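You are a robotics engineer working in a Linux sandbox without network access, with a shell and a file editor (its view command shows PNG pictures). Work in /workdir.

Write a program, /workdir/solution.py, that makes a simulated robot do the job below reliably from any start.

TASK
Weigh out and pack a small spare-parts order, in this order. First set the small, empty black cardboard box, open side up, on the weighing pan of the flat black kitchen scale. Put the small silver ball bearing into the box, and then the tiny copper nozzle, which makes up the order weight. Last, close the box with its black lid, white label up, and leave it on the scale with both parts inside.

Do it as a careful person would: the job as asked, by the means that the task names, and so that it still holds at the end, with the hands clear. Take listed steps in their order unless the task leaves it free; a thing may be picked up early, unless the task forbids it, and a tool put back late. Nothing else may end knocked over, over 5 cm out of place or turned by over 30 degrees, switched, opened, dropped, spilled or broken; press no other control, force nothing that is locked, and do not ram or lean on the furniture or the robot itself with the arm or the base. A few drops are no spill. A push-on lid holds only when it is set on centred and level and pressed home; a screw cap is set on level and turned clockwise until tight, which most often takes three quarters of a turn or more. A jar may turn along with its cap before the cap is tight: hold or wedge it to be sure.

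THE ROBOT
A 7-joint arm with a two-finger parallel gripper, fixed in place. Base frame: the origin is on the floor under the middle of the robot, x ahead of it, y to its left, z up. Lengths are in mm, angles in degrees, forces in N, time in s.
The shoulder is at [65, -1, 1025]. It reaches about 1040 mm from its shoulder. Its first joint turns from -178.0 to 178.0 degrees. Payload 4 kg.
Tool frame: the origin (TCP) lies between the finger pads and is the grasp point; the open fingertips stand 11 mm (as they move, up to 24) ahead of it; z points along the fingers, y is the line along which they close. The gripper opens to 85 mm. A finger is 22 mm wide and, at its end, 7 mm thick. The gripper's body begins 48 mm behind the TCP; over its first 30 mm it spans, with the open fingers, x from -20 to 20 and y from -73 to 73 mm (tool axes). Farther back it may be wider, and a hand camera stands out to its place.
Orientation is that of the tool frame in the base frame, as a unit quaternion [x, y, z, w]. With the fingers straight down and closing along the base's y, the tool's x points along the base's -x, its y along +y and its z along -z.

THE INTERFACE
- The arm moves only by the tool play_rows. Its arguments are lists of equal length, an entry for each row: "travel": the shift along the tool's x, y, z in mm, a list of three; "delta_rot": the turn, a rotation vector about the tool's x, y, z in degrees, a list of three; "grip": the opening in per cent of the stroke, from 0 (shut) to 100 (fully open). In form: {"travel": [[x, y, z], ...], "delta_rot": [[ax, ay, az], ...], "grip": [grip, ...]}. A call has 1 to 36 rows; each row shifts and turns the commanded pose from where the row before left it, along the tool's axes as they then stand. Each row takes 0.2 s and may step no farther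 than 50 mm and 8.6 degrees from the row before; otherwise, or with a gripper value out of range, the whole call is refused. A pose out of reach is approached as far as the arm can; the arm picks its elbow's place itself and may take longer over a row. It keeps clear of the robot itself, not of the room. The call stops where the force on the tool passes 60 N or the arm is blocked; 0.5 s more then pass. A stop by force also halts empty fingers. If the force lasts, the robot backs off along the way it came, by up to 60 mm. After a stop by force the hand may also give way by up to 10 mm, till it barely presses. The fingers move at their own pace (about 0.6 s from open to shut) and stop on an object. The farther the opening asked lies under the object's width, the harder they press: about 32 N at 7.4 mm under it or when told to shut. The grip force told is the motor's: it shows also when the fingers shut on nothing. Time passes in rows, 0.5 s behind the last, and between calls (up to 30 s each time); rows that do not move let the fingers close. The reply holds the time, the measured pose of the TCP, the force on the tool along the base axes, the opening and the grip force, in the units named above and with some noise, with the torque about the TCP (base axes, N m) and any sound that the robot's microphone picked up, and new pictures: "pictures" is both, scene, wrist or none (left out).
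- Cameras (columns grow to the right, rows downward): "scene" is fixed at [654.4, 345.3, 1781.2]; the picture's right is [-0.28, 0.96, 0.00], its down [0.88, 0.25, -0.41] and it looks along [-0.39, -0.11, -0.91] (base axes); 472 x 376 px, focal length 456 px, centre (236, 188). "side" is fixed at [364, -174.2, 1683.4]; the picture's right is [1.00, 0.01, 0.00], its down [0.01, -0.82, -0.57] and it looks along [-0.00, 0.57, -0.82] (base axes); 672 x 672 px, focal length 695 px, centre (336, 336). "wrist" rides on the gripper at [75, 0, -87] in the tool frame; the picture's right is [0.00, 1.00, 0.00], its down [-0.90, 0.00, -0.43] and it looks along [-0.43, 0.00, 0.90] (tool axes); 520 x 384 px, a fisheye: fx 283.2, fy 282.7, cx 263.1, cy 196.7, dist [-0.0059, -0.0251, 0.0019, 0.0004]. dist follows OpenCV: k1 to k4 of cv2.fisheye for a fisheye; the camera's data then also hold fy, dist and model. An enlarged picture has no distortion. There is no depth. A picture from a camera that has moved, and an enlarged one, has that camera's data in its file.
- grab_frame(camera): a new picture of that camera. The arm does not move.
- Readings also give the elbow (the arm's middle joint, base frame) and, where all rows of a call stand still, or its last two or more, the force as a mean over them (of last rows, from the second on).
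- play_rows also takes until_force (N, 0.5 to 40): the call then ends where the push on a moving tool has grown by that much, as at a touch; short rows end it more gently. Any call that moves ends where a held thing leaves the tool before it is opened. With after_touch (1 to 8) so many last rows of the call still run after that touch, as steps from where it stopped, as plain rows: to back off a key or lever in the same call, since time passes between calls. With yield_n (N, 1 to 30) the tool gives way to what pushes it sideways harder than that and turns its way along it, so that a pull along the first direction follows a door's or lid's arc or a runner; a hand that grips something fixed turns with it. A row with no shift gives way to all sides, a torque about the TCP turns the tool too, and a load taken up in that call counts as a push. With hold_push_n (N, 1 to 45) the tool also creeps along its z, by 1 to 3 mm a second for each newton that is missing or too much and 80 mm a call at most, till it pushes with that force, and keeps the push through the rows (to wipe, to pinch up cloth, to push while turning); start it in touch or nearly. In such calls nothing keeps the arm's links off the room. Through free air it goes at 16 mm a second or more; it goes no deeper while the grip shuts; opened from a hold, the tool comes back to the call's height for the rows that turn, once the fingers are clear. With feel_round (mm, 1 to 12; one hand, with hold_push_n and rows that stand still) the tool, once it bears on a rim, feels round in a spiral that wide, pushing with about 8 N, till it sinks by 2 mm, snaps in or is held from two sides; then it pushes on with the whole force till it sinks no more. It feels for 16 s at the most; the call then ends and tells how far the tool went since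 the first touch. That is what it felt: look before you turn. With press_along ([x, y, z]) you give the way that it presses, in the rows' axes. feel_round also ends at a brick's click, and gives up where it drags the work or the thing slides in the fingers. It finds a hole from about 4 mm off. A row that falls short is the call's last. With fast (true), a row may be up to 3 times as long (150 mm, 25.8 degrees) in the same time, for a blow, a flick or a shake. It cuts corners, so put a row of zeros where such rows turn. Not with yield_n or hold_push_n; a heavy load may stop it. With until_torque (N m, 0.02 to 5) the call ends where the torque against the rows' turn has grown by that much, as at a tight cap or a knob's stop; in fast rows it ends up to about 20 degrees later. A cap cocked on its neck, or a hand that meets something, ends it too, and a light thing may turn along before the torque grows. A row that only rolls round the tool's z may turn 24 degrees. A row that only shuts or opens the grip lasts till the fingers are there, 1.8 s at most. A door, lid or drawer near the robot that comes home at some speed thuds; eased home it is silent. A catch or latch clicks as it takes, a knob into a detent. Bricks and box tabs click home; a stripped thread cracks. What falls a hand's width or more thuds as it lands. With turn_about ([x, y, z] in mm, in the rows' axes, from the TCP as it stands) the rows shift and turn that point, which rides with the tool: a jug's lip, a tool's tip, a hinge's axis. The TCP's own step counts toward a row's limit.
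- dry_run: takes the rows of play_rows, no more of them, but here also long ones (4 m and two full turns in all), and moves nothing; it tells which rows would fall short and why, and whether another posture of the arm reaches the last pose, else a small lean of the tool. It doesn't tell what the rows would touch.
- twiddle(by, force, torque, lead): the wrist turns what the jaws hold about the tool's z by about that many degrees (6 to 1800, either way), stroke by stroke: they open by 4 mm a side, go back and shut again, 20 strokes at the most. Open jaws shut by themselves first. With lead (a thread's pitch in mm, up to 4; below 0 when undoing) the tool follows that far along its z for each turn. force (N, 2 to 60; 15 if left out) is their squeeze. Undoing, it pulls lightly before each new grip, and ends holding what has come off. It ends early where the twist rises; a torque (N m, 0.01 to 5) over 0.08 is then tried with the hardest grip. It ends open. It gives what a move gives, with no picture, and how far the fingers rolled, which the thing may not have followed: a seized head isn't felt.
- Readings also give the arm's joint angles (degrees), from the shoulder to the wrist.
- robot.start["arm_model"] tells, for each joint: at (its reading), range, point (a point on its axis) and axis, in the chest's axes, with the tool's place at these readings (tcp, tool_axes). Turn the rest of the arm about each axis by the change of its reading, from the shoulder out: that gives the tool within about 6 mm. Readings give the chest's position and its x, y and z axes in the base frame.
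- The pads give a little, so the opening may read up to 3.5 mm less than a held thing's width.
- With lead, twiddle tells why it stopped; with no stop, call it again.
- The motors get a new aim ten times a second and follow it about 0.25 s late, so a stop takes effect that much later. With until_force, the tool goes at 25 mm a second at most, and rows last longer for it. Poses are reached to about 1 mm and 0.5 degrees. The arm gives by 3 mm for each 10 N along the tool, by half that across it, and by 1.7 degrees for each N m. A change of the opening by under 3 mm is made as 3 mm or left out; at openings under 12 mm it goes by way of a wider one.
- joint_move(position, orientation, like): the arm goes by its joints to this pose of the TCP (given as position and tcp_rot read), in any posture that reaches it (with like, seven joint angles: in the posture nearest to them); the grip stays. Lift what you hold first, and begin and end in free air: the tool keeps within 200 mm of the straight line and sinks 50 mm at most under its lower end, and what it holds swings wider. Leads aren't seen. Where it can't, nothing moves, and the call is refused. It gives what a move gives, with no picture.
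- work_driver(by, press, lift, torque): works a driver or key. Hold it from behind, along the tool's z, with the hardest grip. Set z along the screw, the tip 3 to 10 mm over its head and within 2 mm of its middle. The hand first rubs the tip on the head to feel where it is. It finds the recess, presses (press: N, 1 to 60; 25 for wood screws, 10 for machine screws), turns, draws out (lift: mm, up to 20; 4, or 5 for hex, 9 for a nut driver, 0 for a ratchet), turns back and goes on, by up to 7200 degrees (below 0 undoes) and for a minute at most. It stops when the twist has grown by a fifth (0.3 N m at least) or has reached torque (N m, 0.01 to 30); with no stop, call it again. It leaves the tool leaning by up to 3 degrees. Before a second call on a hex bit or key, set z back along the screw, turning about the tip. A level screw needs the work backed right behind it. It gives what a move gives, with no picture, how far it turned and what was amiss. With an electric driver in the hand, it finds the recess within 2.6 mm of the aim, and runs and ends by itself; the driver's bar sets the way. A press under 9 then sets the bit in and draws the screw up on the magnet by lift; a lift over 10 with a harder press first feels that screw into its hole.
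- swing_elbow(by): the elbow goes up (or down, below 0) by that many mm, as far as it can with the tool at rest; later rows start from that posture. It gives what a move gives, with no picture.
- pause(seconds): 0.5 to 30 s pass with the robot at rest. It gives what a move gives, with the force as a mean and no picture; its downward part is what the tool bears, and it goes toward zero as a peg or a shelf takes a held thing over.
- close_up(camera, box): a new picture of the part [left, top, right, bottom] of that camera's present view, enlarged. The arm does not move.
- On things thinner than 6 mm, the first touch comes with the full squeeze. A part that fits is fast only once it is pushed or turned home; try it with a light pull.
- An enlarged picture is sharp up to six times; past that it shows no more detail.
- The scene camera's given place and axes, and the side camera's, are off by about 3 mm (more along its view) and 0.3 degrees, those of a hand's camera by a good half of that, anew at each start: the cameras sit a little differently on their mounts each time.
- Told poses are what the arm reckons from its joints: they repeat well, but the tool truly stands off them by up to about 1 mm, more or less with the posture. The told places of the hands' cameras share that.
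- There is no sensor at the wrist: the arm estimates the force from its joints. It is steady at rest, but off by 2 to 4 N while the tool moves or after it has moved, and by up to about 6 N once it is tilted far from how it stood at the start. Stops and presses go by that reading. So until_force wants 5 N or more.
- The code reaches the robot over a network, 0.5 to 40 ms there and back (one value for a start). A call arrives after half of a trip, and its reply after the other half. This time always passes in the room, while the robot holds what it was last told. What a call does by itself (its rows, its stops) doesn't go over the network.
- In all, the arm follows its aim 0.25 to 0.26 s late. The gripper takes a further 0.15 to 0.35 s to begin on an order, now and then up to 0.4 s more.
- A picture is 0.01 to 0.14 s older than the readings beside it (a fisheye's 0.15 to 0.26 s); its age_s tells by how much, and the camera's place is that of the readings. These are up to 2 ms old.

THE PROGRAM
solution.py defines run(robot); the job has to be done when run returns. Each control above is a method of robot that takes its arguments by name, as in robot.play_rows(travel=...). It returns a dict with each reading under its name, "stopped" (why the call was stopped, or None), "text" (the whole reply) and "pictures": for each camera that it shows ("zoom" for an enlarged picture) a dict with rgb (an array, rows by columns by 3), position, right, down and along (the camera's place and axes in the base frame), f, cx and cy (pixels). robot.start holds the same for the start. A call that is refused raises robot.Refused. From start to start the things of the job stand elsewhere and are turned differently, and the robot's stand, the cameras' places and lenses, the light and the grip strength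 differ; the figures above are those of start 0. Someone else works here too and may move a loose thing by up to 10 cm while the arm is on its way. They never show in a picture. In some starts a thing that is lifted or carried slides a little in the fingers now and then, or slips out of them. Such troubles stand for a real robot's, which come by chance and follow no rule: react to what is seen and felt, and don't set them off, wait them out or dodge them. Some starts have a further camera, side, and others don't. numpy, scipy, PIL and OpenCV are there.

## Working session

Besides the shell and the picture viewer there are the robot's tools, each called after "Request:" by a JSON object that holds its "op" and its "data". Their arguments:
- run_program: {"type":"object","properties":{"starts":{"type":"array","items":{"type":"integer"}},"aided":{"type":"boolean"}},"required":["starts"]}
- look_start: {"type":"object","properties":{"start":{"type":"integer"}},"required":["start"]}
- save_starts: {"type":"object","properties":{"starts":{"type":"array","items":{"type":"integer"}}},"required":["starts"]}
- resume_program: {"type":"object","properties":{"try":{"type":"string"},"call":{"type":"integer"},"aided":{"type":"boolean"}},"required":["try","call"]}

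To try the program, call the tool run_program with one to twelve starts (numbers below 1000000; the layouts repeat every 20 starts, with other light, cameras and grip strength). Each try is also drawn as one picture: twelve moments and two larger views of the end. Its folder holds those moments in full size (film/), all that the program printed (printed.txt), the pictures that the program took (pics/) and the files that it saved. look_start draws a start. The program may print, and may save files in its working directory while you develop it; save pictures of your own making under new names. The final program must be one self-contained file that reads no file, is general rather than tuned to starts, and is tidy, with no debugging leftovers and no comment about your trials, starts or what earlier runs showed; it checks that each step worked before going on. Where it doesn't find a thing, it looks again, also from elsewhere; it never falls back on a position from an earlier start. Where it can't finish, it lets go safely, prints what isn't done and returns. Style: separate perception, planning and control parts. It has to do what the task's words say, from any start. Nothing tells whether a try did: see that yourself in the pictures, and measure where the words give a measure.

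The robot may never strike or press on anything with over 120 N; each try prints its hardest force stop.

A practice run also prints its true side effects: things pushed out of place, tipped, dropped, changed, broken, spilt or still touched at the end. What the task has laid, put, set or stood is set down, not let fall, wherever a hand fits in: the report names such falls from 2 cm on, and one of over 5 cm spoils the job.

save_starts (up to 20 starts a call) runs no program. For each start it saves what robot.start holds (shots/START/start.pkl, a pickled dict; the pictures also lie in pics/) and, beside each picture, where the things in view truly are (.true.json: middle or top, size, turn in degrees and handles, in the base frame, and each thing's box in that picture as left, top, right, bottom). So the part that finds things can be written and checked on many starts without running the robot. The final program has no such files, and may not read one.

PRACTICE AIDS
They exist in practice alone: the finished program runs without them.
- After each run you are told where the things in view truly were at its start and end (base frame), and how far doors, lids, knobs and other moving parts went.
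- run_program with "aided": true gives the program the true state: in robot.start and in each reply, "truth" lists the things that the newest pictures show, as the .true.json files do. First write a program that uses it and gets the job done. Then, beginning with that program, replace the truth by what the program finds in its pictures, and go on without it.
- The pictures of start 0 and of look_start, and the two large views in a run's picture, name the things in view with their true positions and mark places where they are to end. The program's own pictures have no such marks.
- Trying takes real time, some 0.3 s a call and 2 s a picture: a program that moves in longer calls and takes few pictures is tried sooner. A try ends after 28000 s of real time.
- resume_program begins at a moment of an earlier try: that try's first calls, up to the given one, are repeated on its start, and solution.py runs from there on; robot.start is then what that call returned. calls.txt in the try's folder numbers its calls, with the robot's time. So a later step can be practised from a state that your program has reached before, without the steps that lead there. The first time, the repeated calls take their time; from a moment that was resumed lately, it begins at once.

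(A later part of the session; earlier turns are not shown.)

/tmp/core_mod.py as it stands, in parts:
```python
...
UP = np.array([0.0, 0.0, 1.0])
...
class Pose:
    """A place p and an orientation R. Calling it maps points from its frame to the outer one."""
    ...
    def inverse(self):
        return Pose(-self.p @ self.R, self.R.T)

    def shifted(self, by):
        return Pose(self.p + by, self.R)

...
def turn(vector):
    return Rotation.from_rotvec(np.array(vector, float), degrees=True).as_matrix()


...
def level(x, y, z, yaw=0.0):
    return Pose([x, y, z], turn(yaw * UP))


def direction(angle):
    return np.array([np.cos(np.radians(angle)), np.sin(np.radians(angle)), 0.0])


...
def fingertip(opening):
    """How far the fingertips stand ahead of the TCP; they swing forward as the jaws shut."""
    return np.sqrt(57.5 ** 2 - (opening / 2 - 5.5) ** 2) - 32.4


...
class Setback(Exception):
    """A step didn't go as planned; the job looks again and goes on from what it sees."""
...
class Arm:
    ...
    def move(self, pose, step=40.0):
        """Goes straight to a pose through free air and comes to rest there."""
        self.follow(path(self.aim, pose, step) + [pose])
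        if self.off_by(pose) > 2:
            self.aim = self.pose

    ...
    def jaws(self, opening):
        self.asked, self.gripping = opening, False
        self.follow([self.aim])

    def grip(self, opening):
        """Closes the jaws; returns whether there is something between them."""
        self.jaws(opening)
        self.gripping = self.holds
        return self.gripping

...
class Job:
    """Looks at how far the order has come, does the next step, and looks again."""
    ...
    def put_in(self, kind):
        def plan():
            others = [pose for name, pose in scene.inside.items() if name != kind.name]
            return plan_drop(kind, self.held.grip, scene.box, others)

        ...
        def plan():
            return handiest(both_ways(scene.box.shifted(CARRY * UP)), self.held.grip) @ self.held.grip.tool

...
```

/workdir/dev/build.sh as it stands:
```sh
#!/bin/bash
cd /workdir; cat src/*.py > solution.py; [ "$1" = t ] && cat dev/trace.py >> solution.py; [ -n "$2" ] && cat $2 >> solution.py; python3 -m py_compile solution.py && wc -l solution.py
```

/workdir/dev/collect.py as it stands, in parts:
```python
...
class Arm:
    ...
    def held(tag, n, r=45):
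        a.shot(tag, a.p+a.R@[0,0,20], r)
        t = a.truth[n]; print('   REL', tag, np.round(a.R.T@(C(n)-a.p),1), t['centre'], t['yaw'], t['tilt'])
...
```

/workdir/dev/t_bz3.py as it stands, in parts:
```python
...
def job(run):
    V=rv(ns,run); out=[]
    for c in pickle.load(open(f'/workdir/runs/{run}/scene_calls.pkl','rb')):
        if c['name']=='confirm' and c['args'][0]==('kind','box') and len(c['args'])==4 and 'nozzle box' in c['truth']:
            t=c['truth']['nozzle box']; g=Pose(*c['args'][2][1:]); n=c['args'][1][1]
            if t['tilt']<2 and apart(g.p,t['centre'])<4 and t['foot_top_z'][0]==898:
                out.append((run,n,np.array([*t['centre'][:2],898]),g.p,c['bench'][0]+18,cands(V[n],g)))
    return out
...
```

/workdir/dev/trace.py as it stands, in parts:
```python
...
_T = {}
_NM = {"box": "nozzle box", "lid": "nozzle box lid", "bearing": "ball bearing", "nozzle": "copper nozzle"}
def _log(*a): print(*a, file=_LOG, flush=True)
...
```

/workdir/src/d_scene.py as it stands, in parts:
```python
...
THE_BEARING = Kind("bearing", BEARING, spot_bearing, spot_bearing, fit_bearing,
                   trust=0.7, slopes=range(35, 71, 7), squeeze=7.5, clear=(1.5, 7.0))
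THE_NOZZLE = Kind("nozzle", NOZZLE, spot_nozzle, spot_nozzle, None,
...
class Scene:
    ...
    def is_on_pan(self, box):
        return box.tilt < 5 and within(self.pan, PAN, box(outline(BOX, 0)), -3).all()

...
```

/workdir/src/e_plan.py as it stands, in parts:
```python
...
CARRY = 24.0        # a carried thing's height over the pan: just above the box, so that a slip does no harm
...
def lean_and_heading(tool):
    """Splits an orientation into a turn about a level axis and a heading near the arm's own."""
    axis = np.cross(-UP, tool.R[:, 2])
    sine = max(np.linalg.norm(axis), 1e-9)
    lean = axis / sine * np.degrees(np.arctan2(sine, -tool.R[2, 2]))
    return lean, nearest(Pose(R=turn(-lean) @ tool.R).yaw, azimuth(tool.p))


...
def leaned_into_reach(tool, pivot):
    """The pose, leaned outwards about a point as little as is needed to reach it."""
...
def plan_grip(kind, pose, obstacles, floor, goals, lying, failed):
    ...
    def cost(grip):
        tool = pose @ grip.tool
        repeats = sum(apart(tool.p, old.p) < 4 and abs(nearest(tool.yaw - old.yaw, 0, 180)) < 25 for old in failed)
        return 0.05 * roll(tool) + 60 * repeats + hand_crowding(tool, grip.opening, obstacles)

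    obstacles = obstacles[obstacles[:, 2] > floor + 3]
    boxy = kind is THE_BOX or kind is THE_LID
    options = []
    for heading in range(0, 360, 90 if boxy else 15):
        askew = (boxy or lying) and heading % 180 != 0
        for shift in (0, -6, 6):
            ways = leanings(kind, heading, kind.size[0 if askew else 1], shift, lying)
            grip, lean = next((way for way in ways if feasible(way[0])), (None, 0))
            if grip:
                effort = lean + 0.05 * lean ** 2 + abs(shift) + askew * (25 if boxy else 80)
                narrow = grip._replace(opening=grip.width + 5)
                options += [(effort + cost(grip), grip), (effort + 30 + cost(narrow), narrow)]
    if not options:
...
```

```bash
cd /workdir; sed -n '25,147p;165,188p' src/c_find.py
```

```text
def neutral(view, bench):
    """0 on bare wood, 1 on black, white or steel things and on the hand itself."""
    dark = np.percentile(view.grey, 90) - 1.3 - view.grey
    return np.clip(np.maximum((bench.warm - view.warm - 0.04) / 0.16, dark / 0.2), 0, 1).astype(np.float32)


def best_of(sightings, least=-np.inf):
    """The sighting with the highest score, or None if there is none over the least."""
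    return max((one for one in sightings if one.score > least), key=lambda one: one.score, default=None)


def distinct(sightings, gap, count=4):
    """The best sightings that are not one and the same."""
    kept = []
    for one in sorted(sightings, key=lambda s: -s.score):
        if len(kept) < count and all(apart(one.pose.p, other.pose.p) > gap for other in kept):
            kept.append(one)
    return kept


def peaks(scores, plane, k, gap, count=3):
    """The highest places of a map that is centred on a plane's origin."""
    scores, r, found = np.nan_to_num(scores, nan=-9), round(gap * k), []
    for _ in range(count):
        row, column = np.unravel_index(np.argmax(scores), scores.shape)
        place = (np.array([column, row]) - len(scores) // 2) / k
        found.append(Sighting(float(scores[row, column]), plane @ level(*place, 0)))
        scores[max(0, row - r):row + r + 1, max(0, column - r):column + r + 1] = -9
    return found


def sweep(view, layers, size, pattern, support, half, k, yaws, gap=20):
    """Scores a pattern at every place and yaw within half of the support's origin.

    The pattern gets, for each layer, a function that gives the layer's mean over a
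    rectangle (x from, x to, y from, y to) on the thing's top; unseen parts count as 0.
    """
    n, margin = round(half * k), round((size[0] / 2 + 20) * k)
    blur = max(0.3, 0.4 * view.resolution(support.p) / k)
    layers = [cv2.GaussianBlur(layer, (0, 0), blur) for layer in layers]

    def means(layer, top):
        sums = cv2.integral(np.nan_to_num(view.on_plane(layer, top, (n + margin) / k, k)), sdepth=cv2.CV_64F)

        def mean(*bounds):
            x0, x1, y0, y1 = (margin + int(np.floor(bound * k + 1)) for bound in bounds)
            strip = sums[y1:y1 + 2 * n + 1] - sums[y0:y0 + 2 * n + 1]
            return (strip[:, x1:x1 + 2 * n + 1] - strip[:, x0:x0 + 2 * n + 1]) / ((x1 - x0) * (y1 - y0))
        return mean

    found = []
    for yaw in yaws:
        top = support @ level(0, 0, size[2], yaw)
        scores = pattern(*[means(layer, top) for layer in layers])
        found += peaks(scores, support @ level(0, 0, 0, yaw), k, gap)
    return distinct(found, gap)


def bands(x0, x1, y0, y1, start, end, trim=0.0):
    """The four strips that lie from start to end outside a rectangle's sides; +y comes last."""
    return [(x0 - end, x0 - start, y0 + trim, y1 - trim), (x1 + start, x1 + end, y0 + trim, y1 - trim),
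            (x0 + trim, x1 - trim, y0 - end, y0 - start), (x0 + trim, x1 - trim, y1 + start, y1 + end)]


def bounds_of(size):
    return -size[0] / 2, size[0] / 2, -size[1] / 2, size[1] / 2


def spot_scale(view, bench, support, half):
    """A large slab that is not wood, with a bright, greenish display near one end."""
    def pattern(slab, grey, red):
        inside = [slab(*band) for band in bands(*bounds_of(SCALE), -14, -2, 20)]
        outside = [slab(*band) for band in bands(*bounds_of(SCALE), 2, 14, 20)]
        steps = np.sort(np.subtract(inside, outside) / 2, axis=0)
        around = bands(*DISPLAY, 2, 8)
        lit = grey(*DISPLAY) - np.mean([grey(*band) for band in around], axis=0)
        green = np.mean([red(*band) for band in around], axis=0) - red(*DISPLAY)
        display = np.clip(lit / 0.6, 0, 1) / 2 + np.clip(green / 0.08, 0, 1) / 2
        return (steps.mean(0) + steps[1] + display) / 3
    layers = [2 * neutral(view, bench) - 1, view.grey, view.red]
    return sweep(view, layers, SCALE, pattern, support, half, 0.4, range(0, 360, 5))


def spot_box(view, bench, support, half):
    """A black patch of the box's size with wood round it."""
    def pattern(black, wood):
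        inside = np.min([black(*band) for band in bands(*bounds_of(BOX), -14, -2, 2)], axis=0)
        outside = np.sort([wood(*band) for band in bands(*bounds_of(BOX), 4, 11)], axis=0)
        return inside * (outside.mean(0) + outside[1]) / 2
    black = np.clip((np.percentile(view.grey, 90) - 0.4 - view.grey) / 0.4, 0, 1).astype(np.float32)
    layers = [black, 1 - neutral(view, bench)]
    return sweep(view, layers, BOX * [1, 1, 0.5], pattern, support, half, 0.6, range(0, 180, 15))


def spot_rim(view, bench, support, half):
    """The two edges of the box's rim on all four sides; this works on the black pan too."""
    def pattern(shade):
        total = 0
        for part in (-1, 1):
            x, y = np.sort([2 * part, (BOX[0] / 2 - 3) * part]), np.sort([2 * part, (BOX[1] / 2 - 3) * part])
            inner, rim, outer = (
                np.array([shade(*band[:2], *y) for band in strips[:2]] + [shade(*x, *band[2:]) for band in strips[2:]])
                for strips in (bands(*bounds_of(BOX), *span) for span in ((-WALL - 1, -WALL), (-WALL, 0), (0, 1))))
            total = total + (np.tanh(abs(rim - inner) / 0.15) + np.tanh(abs(rim - outer) / 0.15)) / 4
        return (total.min(0) + total.mean(0)) / 2
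    return sweep(view, [view.grey], BOX, pattern, support, half, 2.0, range(0, 180, 3), 1.2)


def spot_lid(view, bench, support, half):
    """A white label with a barcode along one side and a black strip along the other."""
    def pattern(blue):
        inside = [blue(*band) for band in bands(*LABEL, -2.5, 0, 3)]
        outside = [blue(*band) for band in bands(*LABEL, 0, 2.5, 3)]
        steps = np.tanh(np.subtract(inside, outside) / 0.4)
        strip = blue(-25, 25, -30, -24) - blue(-25, 25, 15, 21)
        bars = [blue(-26, -20, *y) + blue(20, 26, *y) - 2 * blue(-18, 18, *y) for y in ((-17.5, -12.5), (4.5, 9.5))]
        way_round = np.tanh(strip / 0.5) + np.tanh((bars[0] - bars[1]) / 0.4)
        return 0.5 * steps.min(0) + 0.3 * steps.mean(0) + 0.1 * way_round
    return sweep(view, [np.log(view.rgb[..., 2] + 8)], LID, pattern, support, half, 0.6, range(0, 360, 8))


def copper_patches(view, bench, support, half):
    """Small patches that are redder than the wood: sighting (x along the patch), length, breadth."""
    k = 3.0
    red = cv2.GaussianBlur(view.red, (0, 0), max(0.3, 0.4 * view.resolution(support.p)))
    red = np.nan_to_num(view.on_plane(red, support @ level(0, 0, NOZZLE[2] / 2), half, k) - bench.red)
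    disc = cv2.getStructuringElement(cv2.MORPH_ELLIPSE, (7, 7))
    mask = cv2.morphologyEx(np.uint8(red > 0.15), cv2.MORPH_CLOSE, disc)
    for contour in cv2.findContours(mask, cv2.RETR_EXTERNAL, cv2.CHAIN_APPROX_SIMPLE)[0]:
        m = cv2.moments(cv2.convexHull(contour))
        if not 15 < m["m00"] / k ** 2 < 170:
            continue
        left, top, width, height = cv2.boundingRect(contour)
        redness = np.percentile(red[top:top + height, left:left + width], 80)
        place = (np.array([m["m10"], m["m01"]]) / m["m00"] - len(red) // 2) / k
        spreads, axes = np.linalg.eigh(np.array([[m["mu20"], m["mu11"]], [m["mu11"], m["mu02"]]]) / m["m00"])
        breadth, length = 4 * np.sqrt(spreads) / k
        score = min(redness / 0.35, 1) * min(breadth / 6, 1) * min(16 / length, 1) ** 2
        yaw = np.degrees(np.arctan2(axes[1, 1], axes[0, 1]))
        yield Sighting(score, support @ level(*place, 0, yaw)), length, breadth


def spot_nozzle(view, bench, support, half):
    return distinct([one for one, _, _ in copper_patches(view, bench, support, half)], NOZZLE[0])
```

```bash
cd /workdir; python3 - <<'E'
def sub(f,a,b):
    s=open(f).read(); assert s.count(a)==1,(f,a); open(f,'w').write(s.replace(a,b))
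sub('src/e_plan.py','''    for heading in range(0, 360, 90 if boxy else 15):
''','''    for heading in range(0, 360, 90 if boxy else 180 if lying and kind is THE_BEARING else 15):
''')
sub('src/d_scene.py','clear=(1.5, 7.0)','clear=(1.5, 8.0)')
E
cat > dev/inject7.py <<'E'


# ---- dev: the bearing is dropped again and again on the way over the box's wall
_rng = np.random.default_rng()
_st = dict(n=0, due=True, steps=0, told=True)
Job.MOST_STEPS = 70
_bb = Job.bring_to_box
def _bb2(self, plan):
    ok = _bb(self, plan)
    if ok and _st["due"] and self.held.kind is THE_BEARING:
        _st.update(due=False, steps=0, told=False, n=_st["n"] + 1)
        tool = plan(); d = direction(lean_and_heading(tool)[1])
        mid = (tool @ self.held.grip.tool.inverse()).p
        off = (self.scene.box.p - mid) @ d - _rng.choice([-1, -1, -1, 1]) * 0 - _rng.uniform(10.5, 21)
        tool = tool.shifted((CARRY - 4) * UP + off * d)
        tips = Pose([0, 0, fingertip(22) - 3])
        tool = tool @ tips @ Pose(R=turn([0, _rng.uniform(0, 18), 0])) @ tips.inverse()
        self.arm.move(leaned_into_reach(tool, tool.p), 25)
        self.arm.jaws(27)
        raise Setback("dropped")
    return ok
Job.bring_to_box = _bb2
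_ns = Job.next_step
def _ns2(self):
    step = _ns(self); t, b = _T.get("ball bearing"), _T.get("nozzle box")
    if self.scene.scale is None or not _st["n"]: return step
    rel = level(*b["centre"][:2], 898, b["yaw"]).inverse()(t["centre"]).round()
    _log("DROP" if not _st["told"] else "  then", _st["n"], rel, "tilt", t["tilt"], "box", b["tilt"], "seen in" if "bearing" in self.scene.inside else "")
    _st["told"] = True
    if "bearing" in self.scene.inside and self.scene.is_on_pan(self.scene.box):
        if _st["n"] >= 8: return None
        _st["due"] = True
        return lambda: self.put_in(THE_BEARING)
    return step
Job.next_step = _ns2
E
dev/build.sh t dev/inject7.py
```

```text
1494 solution.py
```

Request:
{"op": "run_program", "data": {"starts": [504,505,507,514], "aided": true}}

```text
start 504: the program ran to its end; ended at 3414 s after 2721 calls; force stops 0; side effects: none; picture: runs/034_start504/film.png
truly, at the start (base frame, mm): nozzle box middle [641.0, 82.0, 887.0], turned 173.0 degrees; kitchen scale pan top [444.0, 473.0, 898.0], turned -45.0 degrees; ball bearing middle [525.0, 359.0, 883.0], turned 149.0 degrees; copper nozzle middle [438.0, 284.0, 886.0], turned 18.0 degrees; nozzle box lid middle [620.0, 352.0, 886.0], turned -37.0 degrees; kitchen scale tare button middle [409.0, 360.0, 899.0], slid to -0.0 (shut 0.0, open 2.0); kitchen scale middle [431.0, 460.0, 889.0], turned -45.0 degrees; frame corner screw middle [352.0, 666.0, 902.0], turned to 0.0 degrees (shut 0.0, open 1440.0); frame corner middle [390.0, 673.0, 889.0], turned -45.0 degrees
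truly, at the end (base frame, mm): nozzle box middle [290.0, 605.0, 887.0], turned -15.0 degrees; kitchen scale pan top [444.0, 473.0, 898.0], turned -45.0 degrees; ball bearing middle [304.0, 604.0, 885.0], turned -40.0 degrees; copper nozzle middle [438.0, 284.0, 886.0], turned 18.0 degrees; nozzle box lid middle [620.0, 352.0, 886.0], turned -37.0 degrees; frame corner screw middle [352.0, 666.0, 902.0], turned to 0.0 degrees (shut 0.0, open 1440.0); frame corner middle [390.0, 673.0, 889.0], turned -45.0 degrees; glass wash jar middle [261.0, 785.0, 925.0], turned -45.0 degrees; kitchen scale middle [431.0, 460.0, 889.0], turned -45.0 degrees; kitchen scale tare button middle [409.0, 360.0, 899.0], slid to -0.0 (shut 0.0, open 2.0); empty spool middle [297.0, 912.0, 903.0], turned -37.0 degrees; wire brush middle [106.0, 940.0, 900.0], turned -42.0 degrees; orange test cube middle [700.0, 608.0, 890.0], turned 5.0 degrees; filament dryer cord middle [684.0, 743.0, 891.0]; sponge middle [201.0, 1001.0, 896.0]; white test cube middle [741.0, 586.0, 890.0], turned -20.0 degrees
truly, parts that move: kitchen scale tare button slides from 0 (shut) to 2 (open) mm: -0 at the start, -0 to -0 on the way, -0 at the end; frame corner screw turns from 0 (shut) to 1440 (open) degrees: 0 at the start, 0 to 0 on the way, 0 at the end; spares case latch slides from 0 (shut) to 26 (open) mm: 0 at the start, 0 to 0 on the way, 0 at the end; spares case lid turns from 0 (shut) to 96 (open) degrees: -0 at the start, -0 to -0 on the way, -0 at the end; filament dryer dial turns from 0 (shut) to 180 (open) degrees: 0 at the start, 0 to 0 on the way, 0 at the end; filament dryer lid turns from 0 (shut) to 105 (open) degrees: -0 at the start, -0 to -0 on the way, -0 at the end; top bench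 drawer unit drawer slides from 0 (shut) to 455 (open) mm: 0 at the start, 0 to 0 on the way, 0 at the end
Trying again: dropped.
Trying again: the bearing stands on edge and is first laid flat.
While putting it aside: the thing slipped out of the fingers.
Trying again: the bearing stands on edge and is first laid flat.
While putting it aside: the thing slipped out of the fingers.
Trying again: the fingers missed the bearing.
Trying again: the fingers met something on the way to the bearing.
Trying again: the box has moved.
Trying again: the box has moved.
Trying again: the box has moved.
Trying again: the box has moved.
Trying again: the box has moved.
Trying again: the box has moved.
Trying again: the box has moved.
Trying again: the box has moved.
Trying again: the box has moved.
Trying again: the box has moved.
Trying again: the box has moved.
Trying again: the box has moved.
Trying again: the box has moved.
Trying again: the box has moved.
Trying again: the box has moved.
Trying again: the box has moved.
Trying again: the box has moved.
Trying again: the box has moved.
Trying again: the box has moved.
Trying again: the box has moved.
Trying again: the box has moved.
Trying again: the box has moved.
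Trying again: the box has moved.
Trying again: the box has moved.
Trying again: the box has moved.
Trying again: the box has moved.
Trying again: the box has moved.
Trying again: the box has moved.
Trying again: the box has moved.
Trying again: the box has moved.
Trying again: the box has moved.
Trying again: the box has moved.
Not done: the nozzle is not in the box, and the box is open (too many setbacks).

start 505: the program ran to its end; ended at 965 s after 966 calls; force stops 0; side effects: none; picture: runs/034_start505/film.png
truly, at the start (base frame, mm): nozzle box middle [571.0, 445.0, 887.0], turned 61.0 degrees; kitchen scale pan top [409.0, 508.0, 898.0], turned -45.0 degrees; ball bearing middle [404.0, 312.0, 883.0], turned -51.0 degrees; copper nozzle middle [556.0, 147.0, 886.0], turned -97.0 degrees; nozzle box lid middle [477.0, 202.0, 886.0], turned 71.0 degrees; kitchen scale tare button middle [374.0, 395.0, 899.0], slid to -0.0 (shut 0.0, open 2.0); kitchen scale middle [396.0, 495.0, 889.0], turned -45.0 degrees
truly, at the end (base frame, mm): nozzle box middle [439.0, 483.0, 905.0], turned 46.0 degrees; kitchen scale pan top [409.0, 508.0, 898.0], turned -45.0 degrees; ball bearing middle [438.0, 478.0, 903.0], turned 53.0 degrees; copper nozzle middle [556.0, 147.0, 886.0], turned -97.0 degrees; nozzle box lid middle [477.0, 202.0, 886.0], turned 71.0 degrees; kitchen scale middle [396.0, 495.0, 889.0], turned -45.0 degrees; kitchen scale tare button middle [374.0, 395.0, 899.0], slid to -0.0 (shut 0.0, open 2.0); steel parts dish middle [686.0, 495.0, 901.0], turned -45.0 degrees; frame corner screw middle [317.0, 701.0, 902.0], turned to 0.0 degrees (shut 0.0, open 1440.0); frame corner middle [354.0, 708.0, 889.0], turned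 -45.0 degrees; orange test cube middle [665.0, 643.0, 890.0], turned 5.0 degrees; blue test cube middle [724.0, 580.0, 890.0], turned -45.0 degrees; white test cube middle [706.0, 621.0, 890.0], turned -20.0 degrees; spares case latch middle [768.0, 301.0, 965.0], slid to 0.0 (shut 0.0, open 26.0); glass wash jar middle [226.0, 820.0, 925.0], turned -45.0 degrees; spares case lid middle [840.0, 314.0, 977.0], turned to -0.0 degrees (shut 0.0, open 96.0)
truly, parts that move: kitchen scale tare button slides from 0 (shut) to 2 (open) mm: -0 at the start, -0 to -0 on the way, -0 at the end; spares case latch slides from 0 (shut) to 26 (open) mm: 0 at the start, 0 to 0 on the way, 0 at the end; spares case lid turns from 0 (shut) to 96 (open) degrees: -0 at the start, -0 to -0 on the way, -0 at the end; frame corner screw turns from 0 (shut) to 1440 (open) degrees: 0 at the start, 0 to 0 on the way, 0 at the end
he way to the bearing.
Trying again: the fingers met something on the way to the bearing.
Trying again: the fingers met something on the way to the bearing.
Trying again: the thing slipped out of the fingers.
Trying again: the fingers met something on the way to the bearing.
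Trying again: the thing slipped out of the fingers.
Trying again: the fingers met something on the way to the bearing.
Trying again: the thing slipped out of the fingers.
Trying again: the fingers met something on the way to the bearing.
Trying again: the fingers met something on the way to the bearing.
Trying again: the arm fell short.
While putting it aside: the thing slipped out of the fingers.
Trying again: the fingers met something on the way to the bearing.
Trying again: the fingers met something on the way to the bearing.
Trying again: the fingers met something on the way to the bearing.
Trying again: the fingers met something on the way to the bearing.
Trying again: the fingers met something on the way to the bearing.
Trying again: the fingers met something on the way to the bearing.
Trying again: the fingers met something on the way to the bearing.
Trying again: the fingers met something on the way to the bearing.
Trying again: the fingers met something on the way to the bearing.
Trying again: the fingers met something on the way to the bearing.
Trying again: the fingers met something on the way to the bearing.
Trying again: the fingers met something on the way to the bearing.
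Trying again: the fingers met something on the way to the bearing.
Trying again: the fingers met something on the way to the bearing.
Trying again: the fingers met something on the way to the bearing.
Trying again: the fingers met something on the way to the bearing.
Trying again: the fingers met something on the way to the bearing.
Trying again: the fingers met something on the way to the bearing.
Trying again: the fingers met something on the way to the bearing.
Trying again: the fingers met something on the way to the bearing.
Trying again: the fingers met something on the way to the bearing.
Trying again: the fingers met something on the way to the bearing.
Trying again: the fingers met something on the way to the bearing.
Trying again: the fingers met something on the way to the bearing.
Trying again: the fingers met something on the way to the bearing.
Trying again: the fingers met something on the way to the bearing.
Not done: the nozzle is not in the box, and the box is open (too many setbacks).

start 507: the program ran to its end; ended at 965 s after 929 calls; force stops 0; side effects: none; picture: runs/034_start507/film.png
truly, at the start (base frame, mm): nozzle box middle [610.0, 457.0, 887.0], turned 167.0 degrees; kitchen scale pan top [444.0, 543.0, 898.0], turned -45.0 degrees; ball bearing middle [684.0, 169.0, 883.0], turned -69.0 degrees; copper nozzle middle [624.0, 334.0, 886.0], turned 78.0 degrees; nozzle box lid middle [402.0, 313.0, 886.0], turned 7.0 degrees; kitchen scale tare button middle [409.0, 431.0, 899.0], slid to -0.0 (shut 0.0, open 2.0); kitchen scale middle [431.0, 530.0, 889.0], turned -45.0 degrees
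truly, at the end (base frame, mm): nozzle box middle [447.0, 545.0, 905.0], turned -136.0 degrees; kitchen scale pan top [444.0, 543.0, 898.0], turned -45.0 degrees; ball bearing middle [442.0, 544.0, 903.0], turned 35.0 degrees; copper nozzle middle [624.0, 334.0, 886.0], turned 78.0 degrees; nozzle box lid middle [402.0, 313.0, 886.0], turned 7.0 degrees; kitchen scale middle [431.0, 530.0, 889.0], turned -45.0 degrees; kitchen scale tare button middle [409.0, 431.0, 899.0], slid to -0.0 (shut 0.0, open 2.0); frame corner screw middle [352.0, 737.0, 902.0], turned to 0.0 degrees (shut 0.0, open 1440.0); frame corner middle [390.0, 743.0, 889.0], turned -45.0 degrees; steel parts dish middle [721.0, 530.0, 901.0], turned -45.0 degrees; orange test cube middle [700.0, 679.0, 890.0], turned 5.0 degrees; white test cube middle [741.0, 656.0, 890.0], turned -20.0 degrees; blue test cube middle [759.0, 615.0, 890.0], turned -45.0 degrees; filament dryer cord middle [684.0, 813.0, 891.0]; spares case latch middle [803.0, 336.0, 965.0], slid to 0.0 (shut 0.0, open 26.0)
truly, parts that move: kitchen scale tare button slides from 0 (shut) to 2 (open) mm: -0 at the start, -0 to -0 on the way, -0 at the end; spares case latch slides from 0 (shut) to 26 (open) mm: 0 at the start, 0 to 0 on the way, 0 at the end; spares case lid turns from 0 (shut) to 96 (open) degrees: -0 at the start, -0 to -0 on the way, -0 at the end; frame corner screw turns from 0 (shut) to 1440 (open) degrees: 0 at the start, 0 to 0 on the way, 0 at the end; filament dryer dial turns from 0 (shut) to 180 (open) degrees: 0 at the start, 0 to 0 on the way, 0 at the end; printer door turns from 0 (shut) to 100 (open) degrees: 57.1 at the start, 57.1 to 57.1 on the way, 57.1 at the end
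aring.
Trying again: the fingers met something on the way to the bearing.
Trying again: the fingers met something on the way to the bearing.
Trying again: the fingers met something on the way to the bearing.
Trying again: the fingers met something on the way to the bearing.
Trying again: the fingers met something on the way to the bearing.
Trying again: the fingers met something on the way to the bearing.
Trying again: the fingers met something on the way to the bearing.
Trying again: the fingers met something on the way to the bearing.
Trying again: the fingers met something on the way to the bearing.
Trying again: the fingers met something on the way to the bearing.
Trying again: the fingers met something on the way to the bearing.
Trying again: the fingers met something on the way to the bearing.
Trying again: the fingers met something on the way to the bearing.
Trying again: the fingers met something on the way to the bearing.
Trying again: the fingers met something on the way to the bearing.
Trying again: the fingers met something on the way to the bearing.
Trying again: the fingers met something on the way to the bearing.
Trying again: the fingers met something on the way to the bearing.
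Trying again: the fingers met something on the way to the bearing.
Trying again: the fingers met something on the way to the bearing.
Trying again: the fingers met something on the way to the bearing.
Trying again: the fingers met something on the way to the bearing.
Trying again: the fingers met something on the way to the bearing.
Trying again: the fingers met something on the way to the bearing.
Trying again: the fingers met something on the way to the bearing.
Trying again: the fingers met something on the way to the bearing.
Trying again: the fingers met something on the way to the bearing.
Trying again: the fingers met something on the way to the bearing.
Trying again: the fingers met something on the way to the bearing.
Trying again: the fingers met something on the way to the bearing.
Trying again: the fingers met something on the way to the bearing.
Trying again: the fingers met something on the way to the bearing.
Trying again: the fingers met something on the way to the bearing.
Trying again: the fingers met something on the way to the bearing.
Trying again: the fingers met something on the way to the bearing.
Trying again: the fingers met something on the way to the bearing.
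Not done: the nozzle is not in the box, and the box is open (too many setbacks).

start 514: the program ran to its end; ended at 1012 s after 1023 calls; force stops 0; side effects: none; picture: runs/034_start514/film.png
truly, at the start (base frame, mm): nozzle box middle [548.0, 572.0, 887.0], turned 87.0 degrees; kitchen scale pan top [409.0, 508.0, 898.0], turned -45.0 degrees; ball bearing middle [527.0, 212.0, 883.0], turned 37.0 degrees; copper nozzle middle [496.0, 275.0, 886.0], turned 168.0 degrees; nozzle box lid middle [641.0, 42.0, 886.0], turned -68.0 degrees
truly, at the end (base frame, mm): nozzle box middle [424.0, 504.0, 905.0], turned 52.0 degrees; kitchen scale pan top [409.0, 508.0, 898.0], turned -45.0 degrees; ball bearing middle [417.0, 506.0, 903.0], turned -49.0 degrees; copper nozzle middle [496.0, 275.0, 886.0], turned 168.0 degrees; nozzle box lid middle [641.0, 42.0, 886.0], turned -68.0 degrees; kitchen scale middle [396.0, 495.0, 889.0], turned -45.0 degrees; kitchen scale tare button middle [374.0, 396.0, 899.0], slid to -0.0 (shut 0.0, open 2.0); frame corner screw middle [317.0, 702.0, 902.0], turned to 0.0 degrees (shut 0.0, open 1440.0); frame corner middle [354.0, 708.0, 889.0], turned -45.0 degrees; steel parts dish middle [686.0, 495.0, 901.0], turned -45.0 degrees; orange test cube middle [664.0, 644.0, 890.0], turned 5.0 degrees; white test cube middle [705.0, 621.0, 890.0], turned -20.0 degrees; blue test cube middle [724.0, 580.0, 890.0], turned -45.0 degrees; filament dryer cord middle [649.0, 778.0, 891.0]; glass wash jar middle [226.0, 820.0, 925.0], turned -45.0 degrees; filament dryer dial middle [476.0, 873.0, 923.0], turned to 0.0 degrees (shut 0.0, open 180.0)
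truly, parts that move: kitchen scale tare button slides from 0 (shut) to 2 (open) mm: -0 at the start, -0 to -0 on the way, -0 at the end; spares case latch slides from 0 (shut) to 26 (open) mm: 0 at the start, 0 to 0 on the way, 0 at the end; spares case lid turns from 0 (shut) to 96 (open) degrees: -0 at the start, -0 to -0 on the way, -0 at the end; frame corner screw turns from 0 (shut) to 1440 (open) degrees: 0 at the start, 0 to 0 on the way, 0 at the end; filament dryer dial turns from 0 (shut) to 180 (open) degrees: 0 at the start, 0 to 0 on the way, 0 at the end
mething on the way to the bearing.
Trying again: the fingers met something on the way to the bearing.
Trying again: the fingers met something on the way to the bearing.
Trying again: the thing slipped out of the fingers.
Trying again: the fingers met something on the way to the bearing.
Trying again: the fingers met something on the way to the bearing.
Trying again: the fingers met something on the way to the bearing.
Trying again: the fingers met something on the way to the bearing.
Trying again: the fingers met something on the way to the bearing.
Trying again: the fingers missed the bearing.
While taking the hand clear: the arm fell short.
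Trying again: the fingers met something on the way to the bearing.
Trying again: the thing slipped out of the fingers.
Trying again: the fingers met something on the way to the bearing.
Trying again: the fingers met something on the way to the bearing.
Trying again: the fingers met something on the way to the bearing.
Trying again: the fingers met something on the way to the bearing.
Trying again: the fingers met something on the way to the bearing.
Trying again: the thing slipped out of the fingers.
Trying again: the fingers missed the bearing.
While taking the hand clear: the arm fell short.
Trying again: the fingers met something on the way to the bearing.
Trying again: the fingers met something on the way to the bearing.
Trying again: the fingers met something on the way to the bearing.
Trying again: the fingers met something on the way to the bearing.
Trying again: the fingers met something on the way to the bearing.
Trying again: the fingers met something on the way to the bearing.
Trying again: the fingers met something on the way to the bearing.
Trying again: the fingers met something on the way to the bearing.
Trying again: the fingers met something on the way to the bearing.
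Trying again: the fingers met something on the way to the bearing.
Trying again: the fingers met something on the way to the bearing.
Trying again: the fingers met something on the way to the bearing.
Trying again: the fingers met something on the way to the bearing.
Trying again: the fingers met something on the way to the bearing.
Trying again: the fingers missed the bearing.
While taking the hand clear: the arm fell short.
Trying again: the fingers met something on the way to the bearing.
Trying again: the fingers met something on the way to the bearing.
Not done: the nozzle is not in the box, and the box is open (too many setbacks).
```

```bash
cd /workdir; for s in 504 505 507 514; do echo == $s; grep "^DROP\|^  then" runs/034_start$s/log.txt | uniq | awk '/DROP/{c=0} c++<5' | head -12; done; L=runs/034_start504/log.txt; grep -n "^pick( \|^put_aside\|^plan_grip(bearing" $L | sed 's/arr(.*) ->/->/; s/pick( box (.*)) /pick( box /' | head -20 | cut -c1-170; n=$(grep -n -m1 "^pick( bearing) RAISED Setback the bearing stands" $L | cut -d: -f1); sed -n "$((n-3)),$((n+6))p" $L | cut -c1-130
```

```text
== 504
DROP 1 [ 5. 11. 12.] tilt 45 box 0 
  then 1 [ 7. 10. 12.] tilt 43 box 0 
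  then 1 [10.  9. 12.] tilt 39 box 0 seen in
  then 1 [11.  6.  5.] tilt 0 box 0 seen in
  then 1 [ 14.   6. -13.] tilt 0 box 0 seen in
== 505
DROP 1 [-3.  6.  5.] tilt 180 box 0 seen in
  then 1 [-4.  5.  5.] tilt 180 box 0 seen in
  then 1 [-3.  6.  5.] tilt 180 box 0 seen in
  then 1 [-4.  5.  5.] tilt 180 box 0 seen in
  then 1 [-4.  6.  5.] tilt 180 box 0 seen in
== 507
DROP 1 [ 5. -4.  5.] tilt 180 box 0 seen in
  then 1 [ 4. -3.  5.] tilt 180 box 0 seen in
  then 1 [ 5. -2.  5.] tilt 180 box 0 seen in
  then 1 [ 4. -3.  5.] tilt 180 box 0 seen in
  then 1 [ 5. -2.  5.] tilt 180 box 0 seen in
== 514
DROP 1 [-4.  6.  5.] tilt 180 box 0 seen in
  then 1 [-2.  6.  5.] tilt 180 box 0 seen in
  then 1 [-3.  6.  5.] tilt 180 box 0 seen in
  then 1 [-2.  6.  5.] tilt 180 box 0 seen in
  then 1 [-4.  6.  5.] tilt 180 box 0 seen in
47:pick( box -> None 1.3s TRUE [641.0, 81.0, 888.0] y173.0 t0 foot880.0
75:plan_grip(bearing [524.2 359.5 879.9 y0.0 t0.0] -> grip[0.0 0.0 26.3 y45.0 t0.0]w22.0 0.3s TRUE [525.0, 359.0, 883.0] y149.0 t0 foot880.0
85:pick( bearing) -> None 2.0s TRUE [525.0, 359.0, 884.0] y149.0 t0 foot880.0
110:plan_grip(bearing [448.1 463.0 899.8 y135.0 t0.0] -> grip[-6.0 0.0 32.8 y0.0 t0.0]w22.0 0.0s TRUE [448.0, 462.0, 910.0] y-133.0 t45 foot900.0
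117:pick( bearing) RAISED Setback the bearing stands on edge and is first laid flat TRUE [448.0, 463.0, 910.0] y-135.0 t46 foot898.0
119:put_aside() RAISED Setback the thing slipped out of the fingers
135:plan_grip(bearing [448.0 464.5 900.1 y120.4 t0.0] -> grip[-6.0 0.0 32.8 y0.0 t0.0]w22.0 0.0s TRUE [448.0, 464.0, 910.0] y-152.0 t43 foot900.0
140:pick( bearing) RAISED Setback the bearing stands on edge and is first laid flat TRUE [448.0, 465.0, 910.0] y-158.0 t42 foot898.0
142:put_aside() RAISED Setback the thing slipped out of the fingers
158:plan_grip(bearing [448.6 463.8 899.7 y121.0 t0.0] -> grip[-6.0 0.0 32.8 y0.0 t0.0]w22.0 0.0s TRUE [449.0, 463.0, 910.0] y-163.0 t39 foot898.0
167:pick( bearing) RAISED Setback the fingers missed the bearing TRUE [448.0, 465.0, 903.0] y-173.0 t0 foot900.0
182:plan_grip(bearing [447.9 464.9 899.3 y0.0 t0.0] -> grip[5.2 3.0 26.3 y30.0 t0.0]w22.0 0.1s TRUE [448.0, 465.0, 903.0] y-173.0 t0 foot900.0
188:pick( bearing) RAISED Setback the fingers met something on the way to the bearing TRUE [448.0, 465.0, 903.0] y-173.0 t0 foot900.0
203:plan_grip(bearing [447.5 464.9 899.5 y0.0 t0.0] -> grip[-3.0 5.2 26.3 y120.0 t0.0]w22.0 0.1s TRUE [448.0, 465.0, 903.0] y-173.0 t0 foot900.0
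214:pick( bearing) -> None 0.4s TRUE [449.0, 466.0, 904.0] y-174.0 t0 foot900.0
229:put_aside() -> None 0.2s
270:pick( box -> None 1.6s TRUE [344.0, 582.0, 887.0] y149.0 t0 foot880.0
310:plan_grip(bearing [450.0 488.0 899.1 y0.0 t0.0] -> grip[4.2 -4.2 26.3 y135.0 t0.0]w22.0 0.1s TRUE [450.0, 488.0, 903.0] y20.0 t0 foot900.0
319:pick( bearing) -> None 3.2s TRUE [450.0, 487.0, 904.0] y20.0 t0 foot900.0
334:put_aside() -> None 0.2s
   #74 play_ n2 [452.5 458.6 952.4 y135.0 t0.1] w34.3/0.1 F[-0.7, 1.3, 0.3] j3=-37.7 j4=55.8 t90.4  
   #75 play_ n5 [452.9 459.1 935.4 y135.0 t0.0] w34.3/0.1 F[-0.4, 0.0, 6.3] j3=-37.4 j4=57.7 t91.9  
   #76 play_ n1 [452.4 459.0 936.8 y135.1 t0.4] w20.5/18.2 F[-4.4, -2.0, 8.2] j3=-37.6 j4=58.1 t93.5  
pick( bearing) RAISED Setback the bearing stands on edge and is first laid flat TRUE [448.0, 463.0, 910.0] y-135.0 t46 foot898.0
   #77 play_ n3 [453.1 458.3 954.3 y135.0 t0.3] w11.2/0.1 F[-3.4, -1.2, -2.3] j3=-37.6 j4=56.0 t94.4 stopped in row 3: the held th
put_aside() RAISED Setback the thing slipped out of the fingers
   #78 play_ n1 [453.1 458.4 954.3 y135.0 t0.3] w28.1/0.1 F[-3.4, -1.8, -2.6] j3=-37.7 j4=56.0 t95.5  
   #79 play_ n4 [453.2 458.0 996.7 y135.0 t0.4] w28.1/0.0 F[-0.2, -0.5, 0.5] j3=-37.8 j4=50.2 t96.8  
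let_go() -> None 0.1s
   #80 play_ n15 [424.6 449.4 1029.2 y50.7 t25.5] w85.1/0.1 F[-0.9, -1.5, -1.4] j3=-21.8 j4=88.7 t100.3  
```

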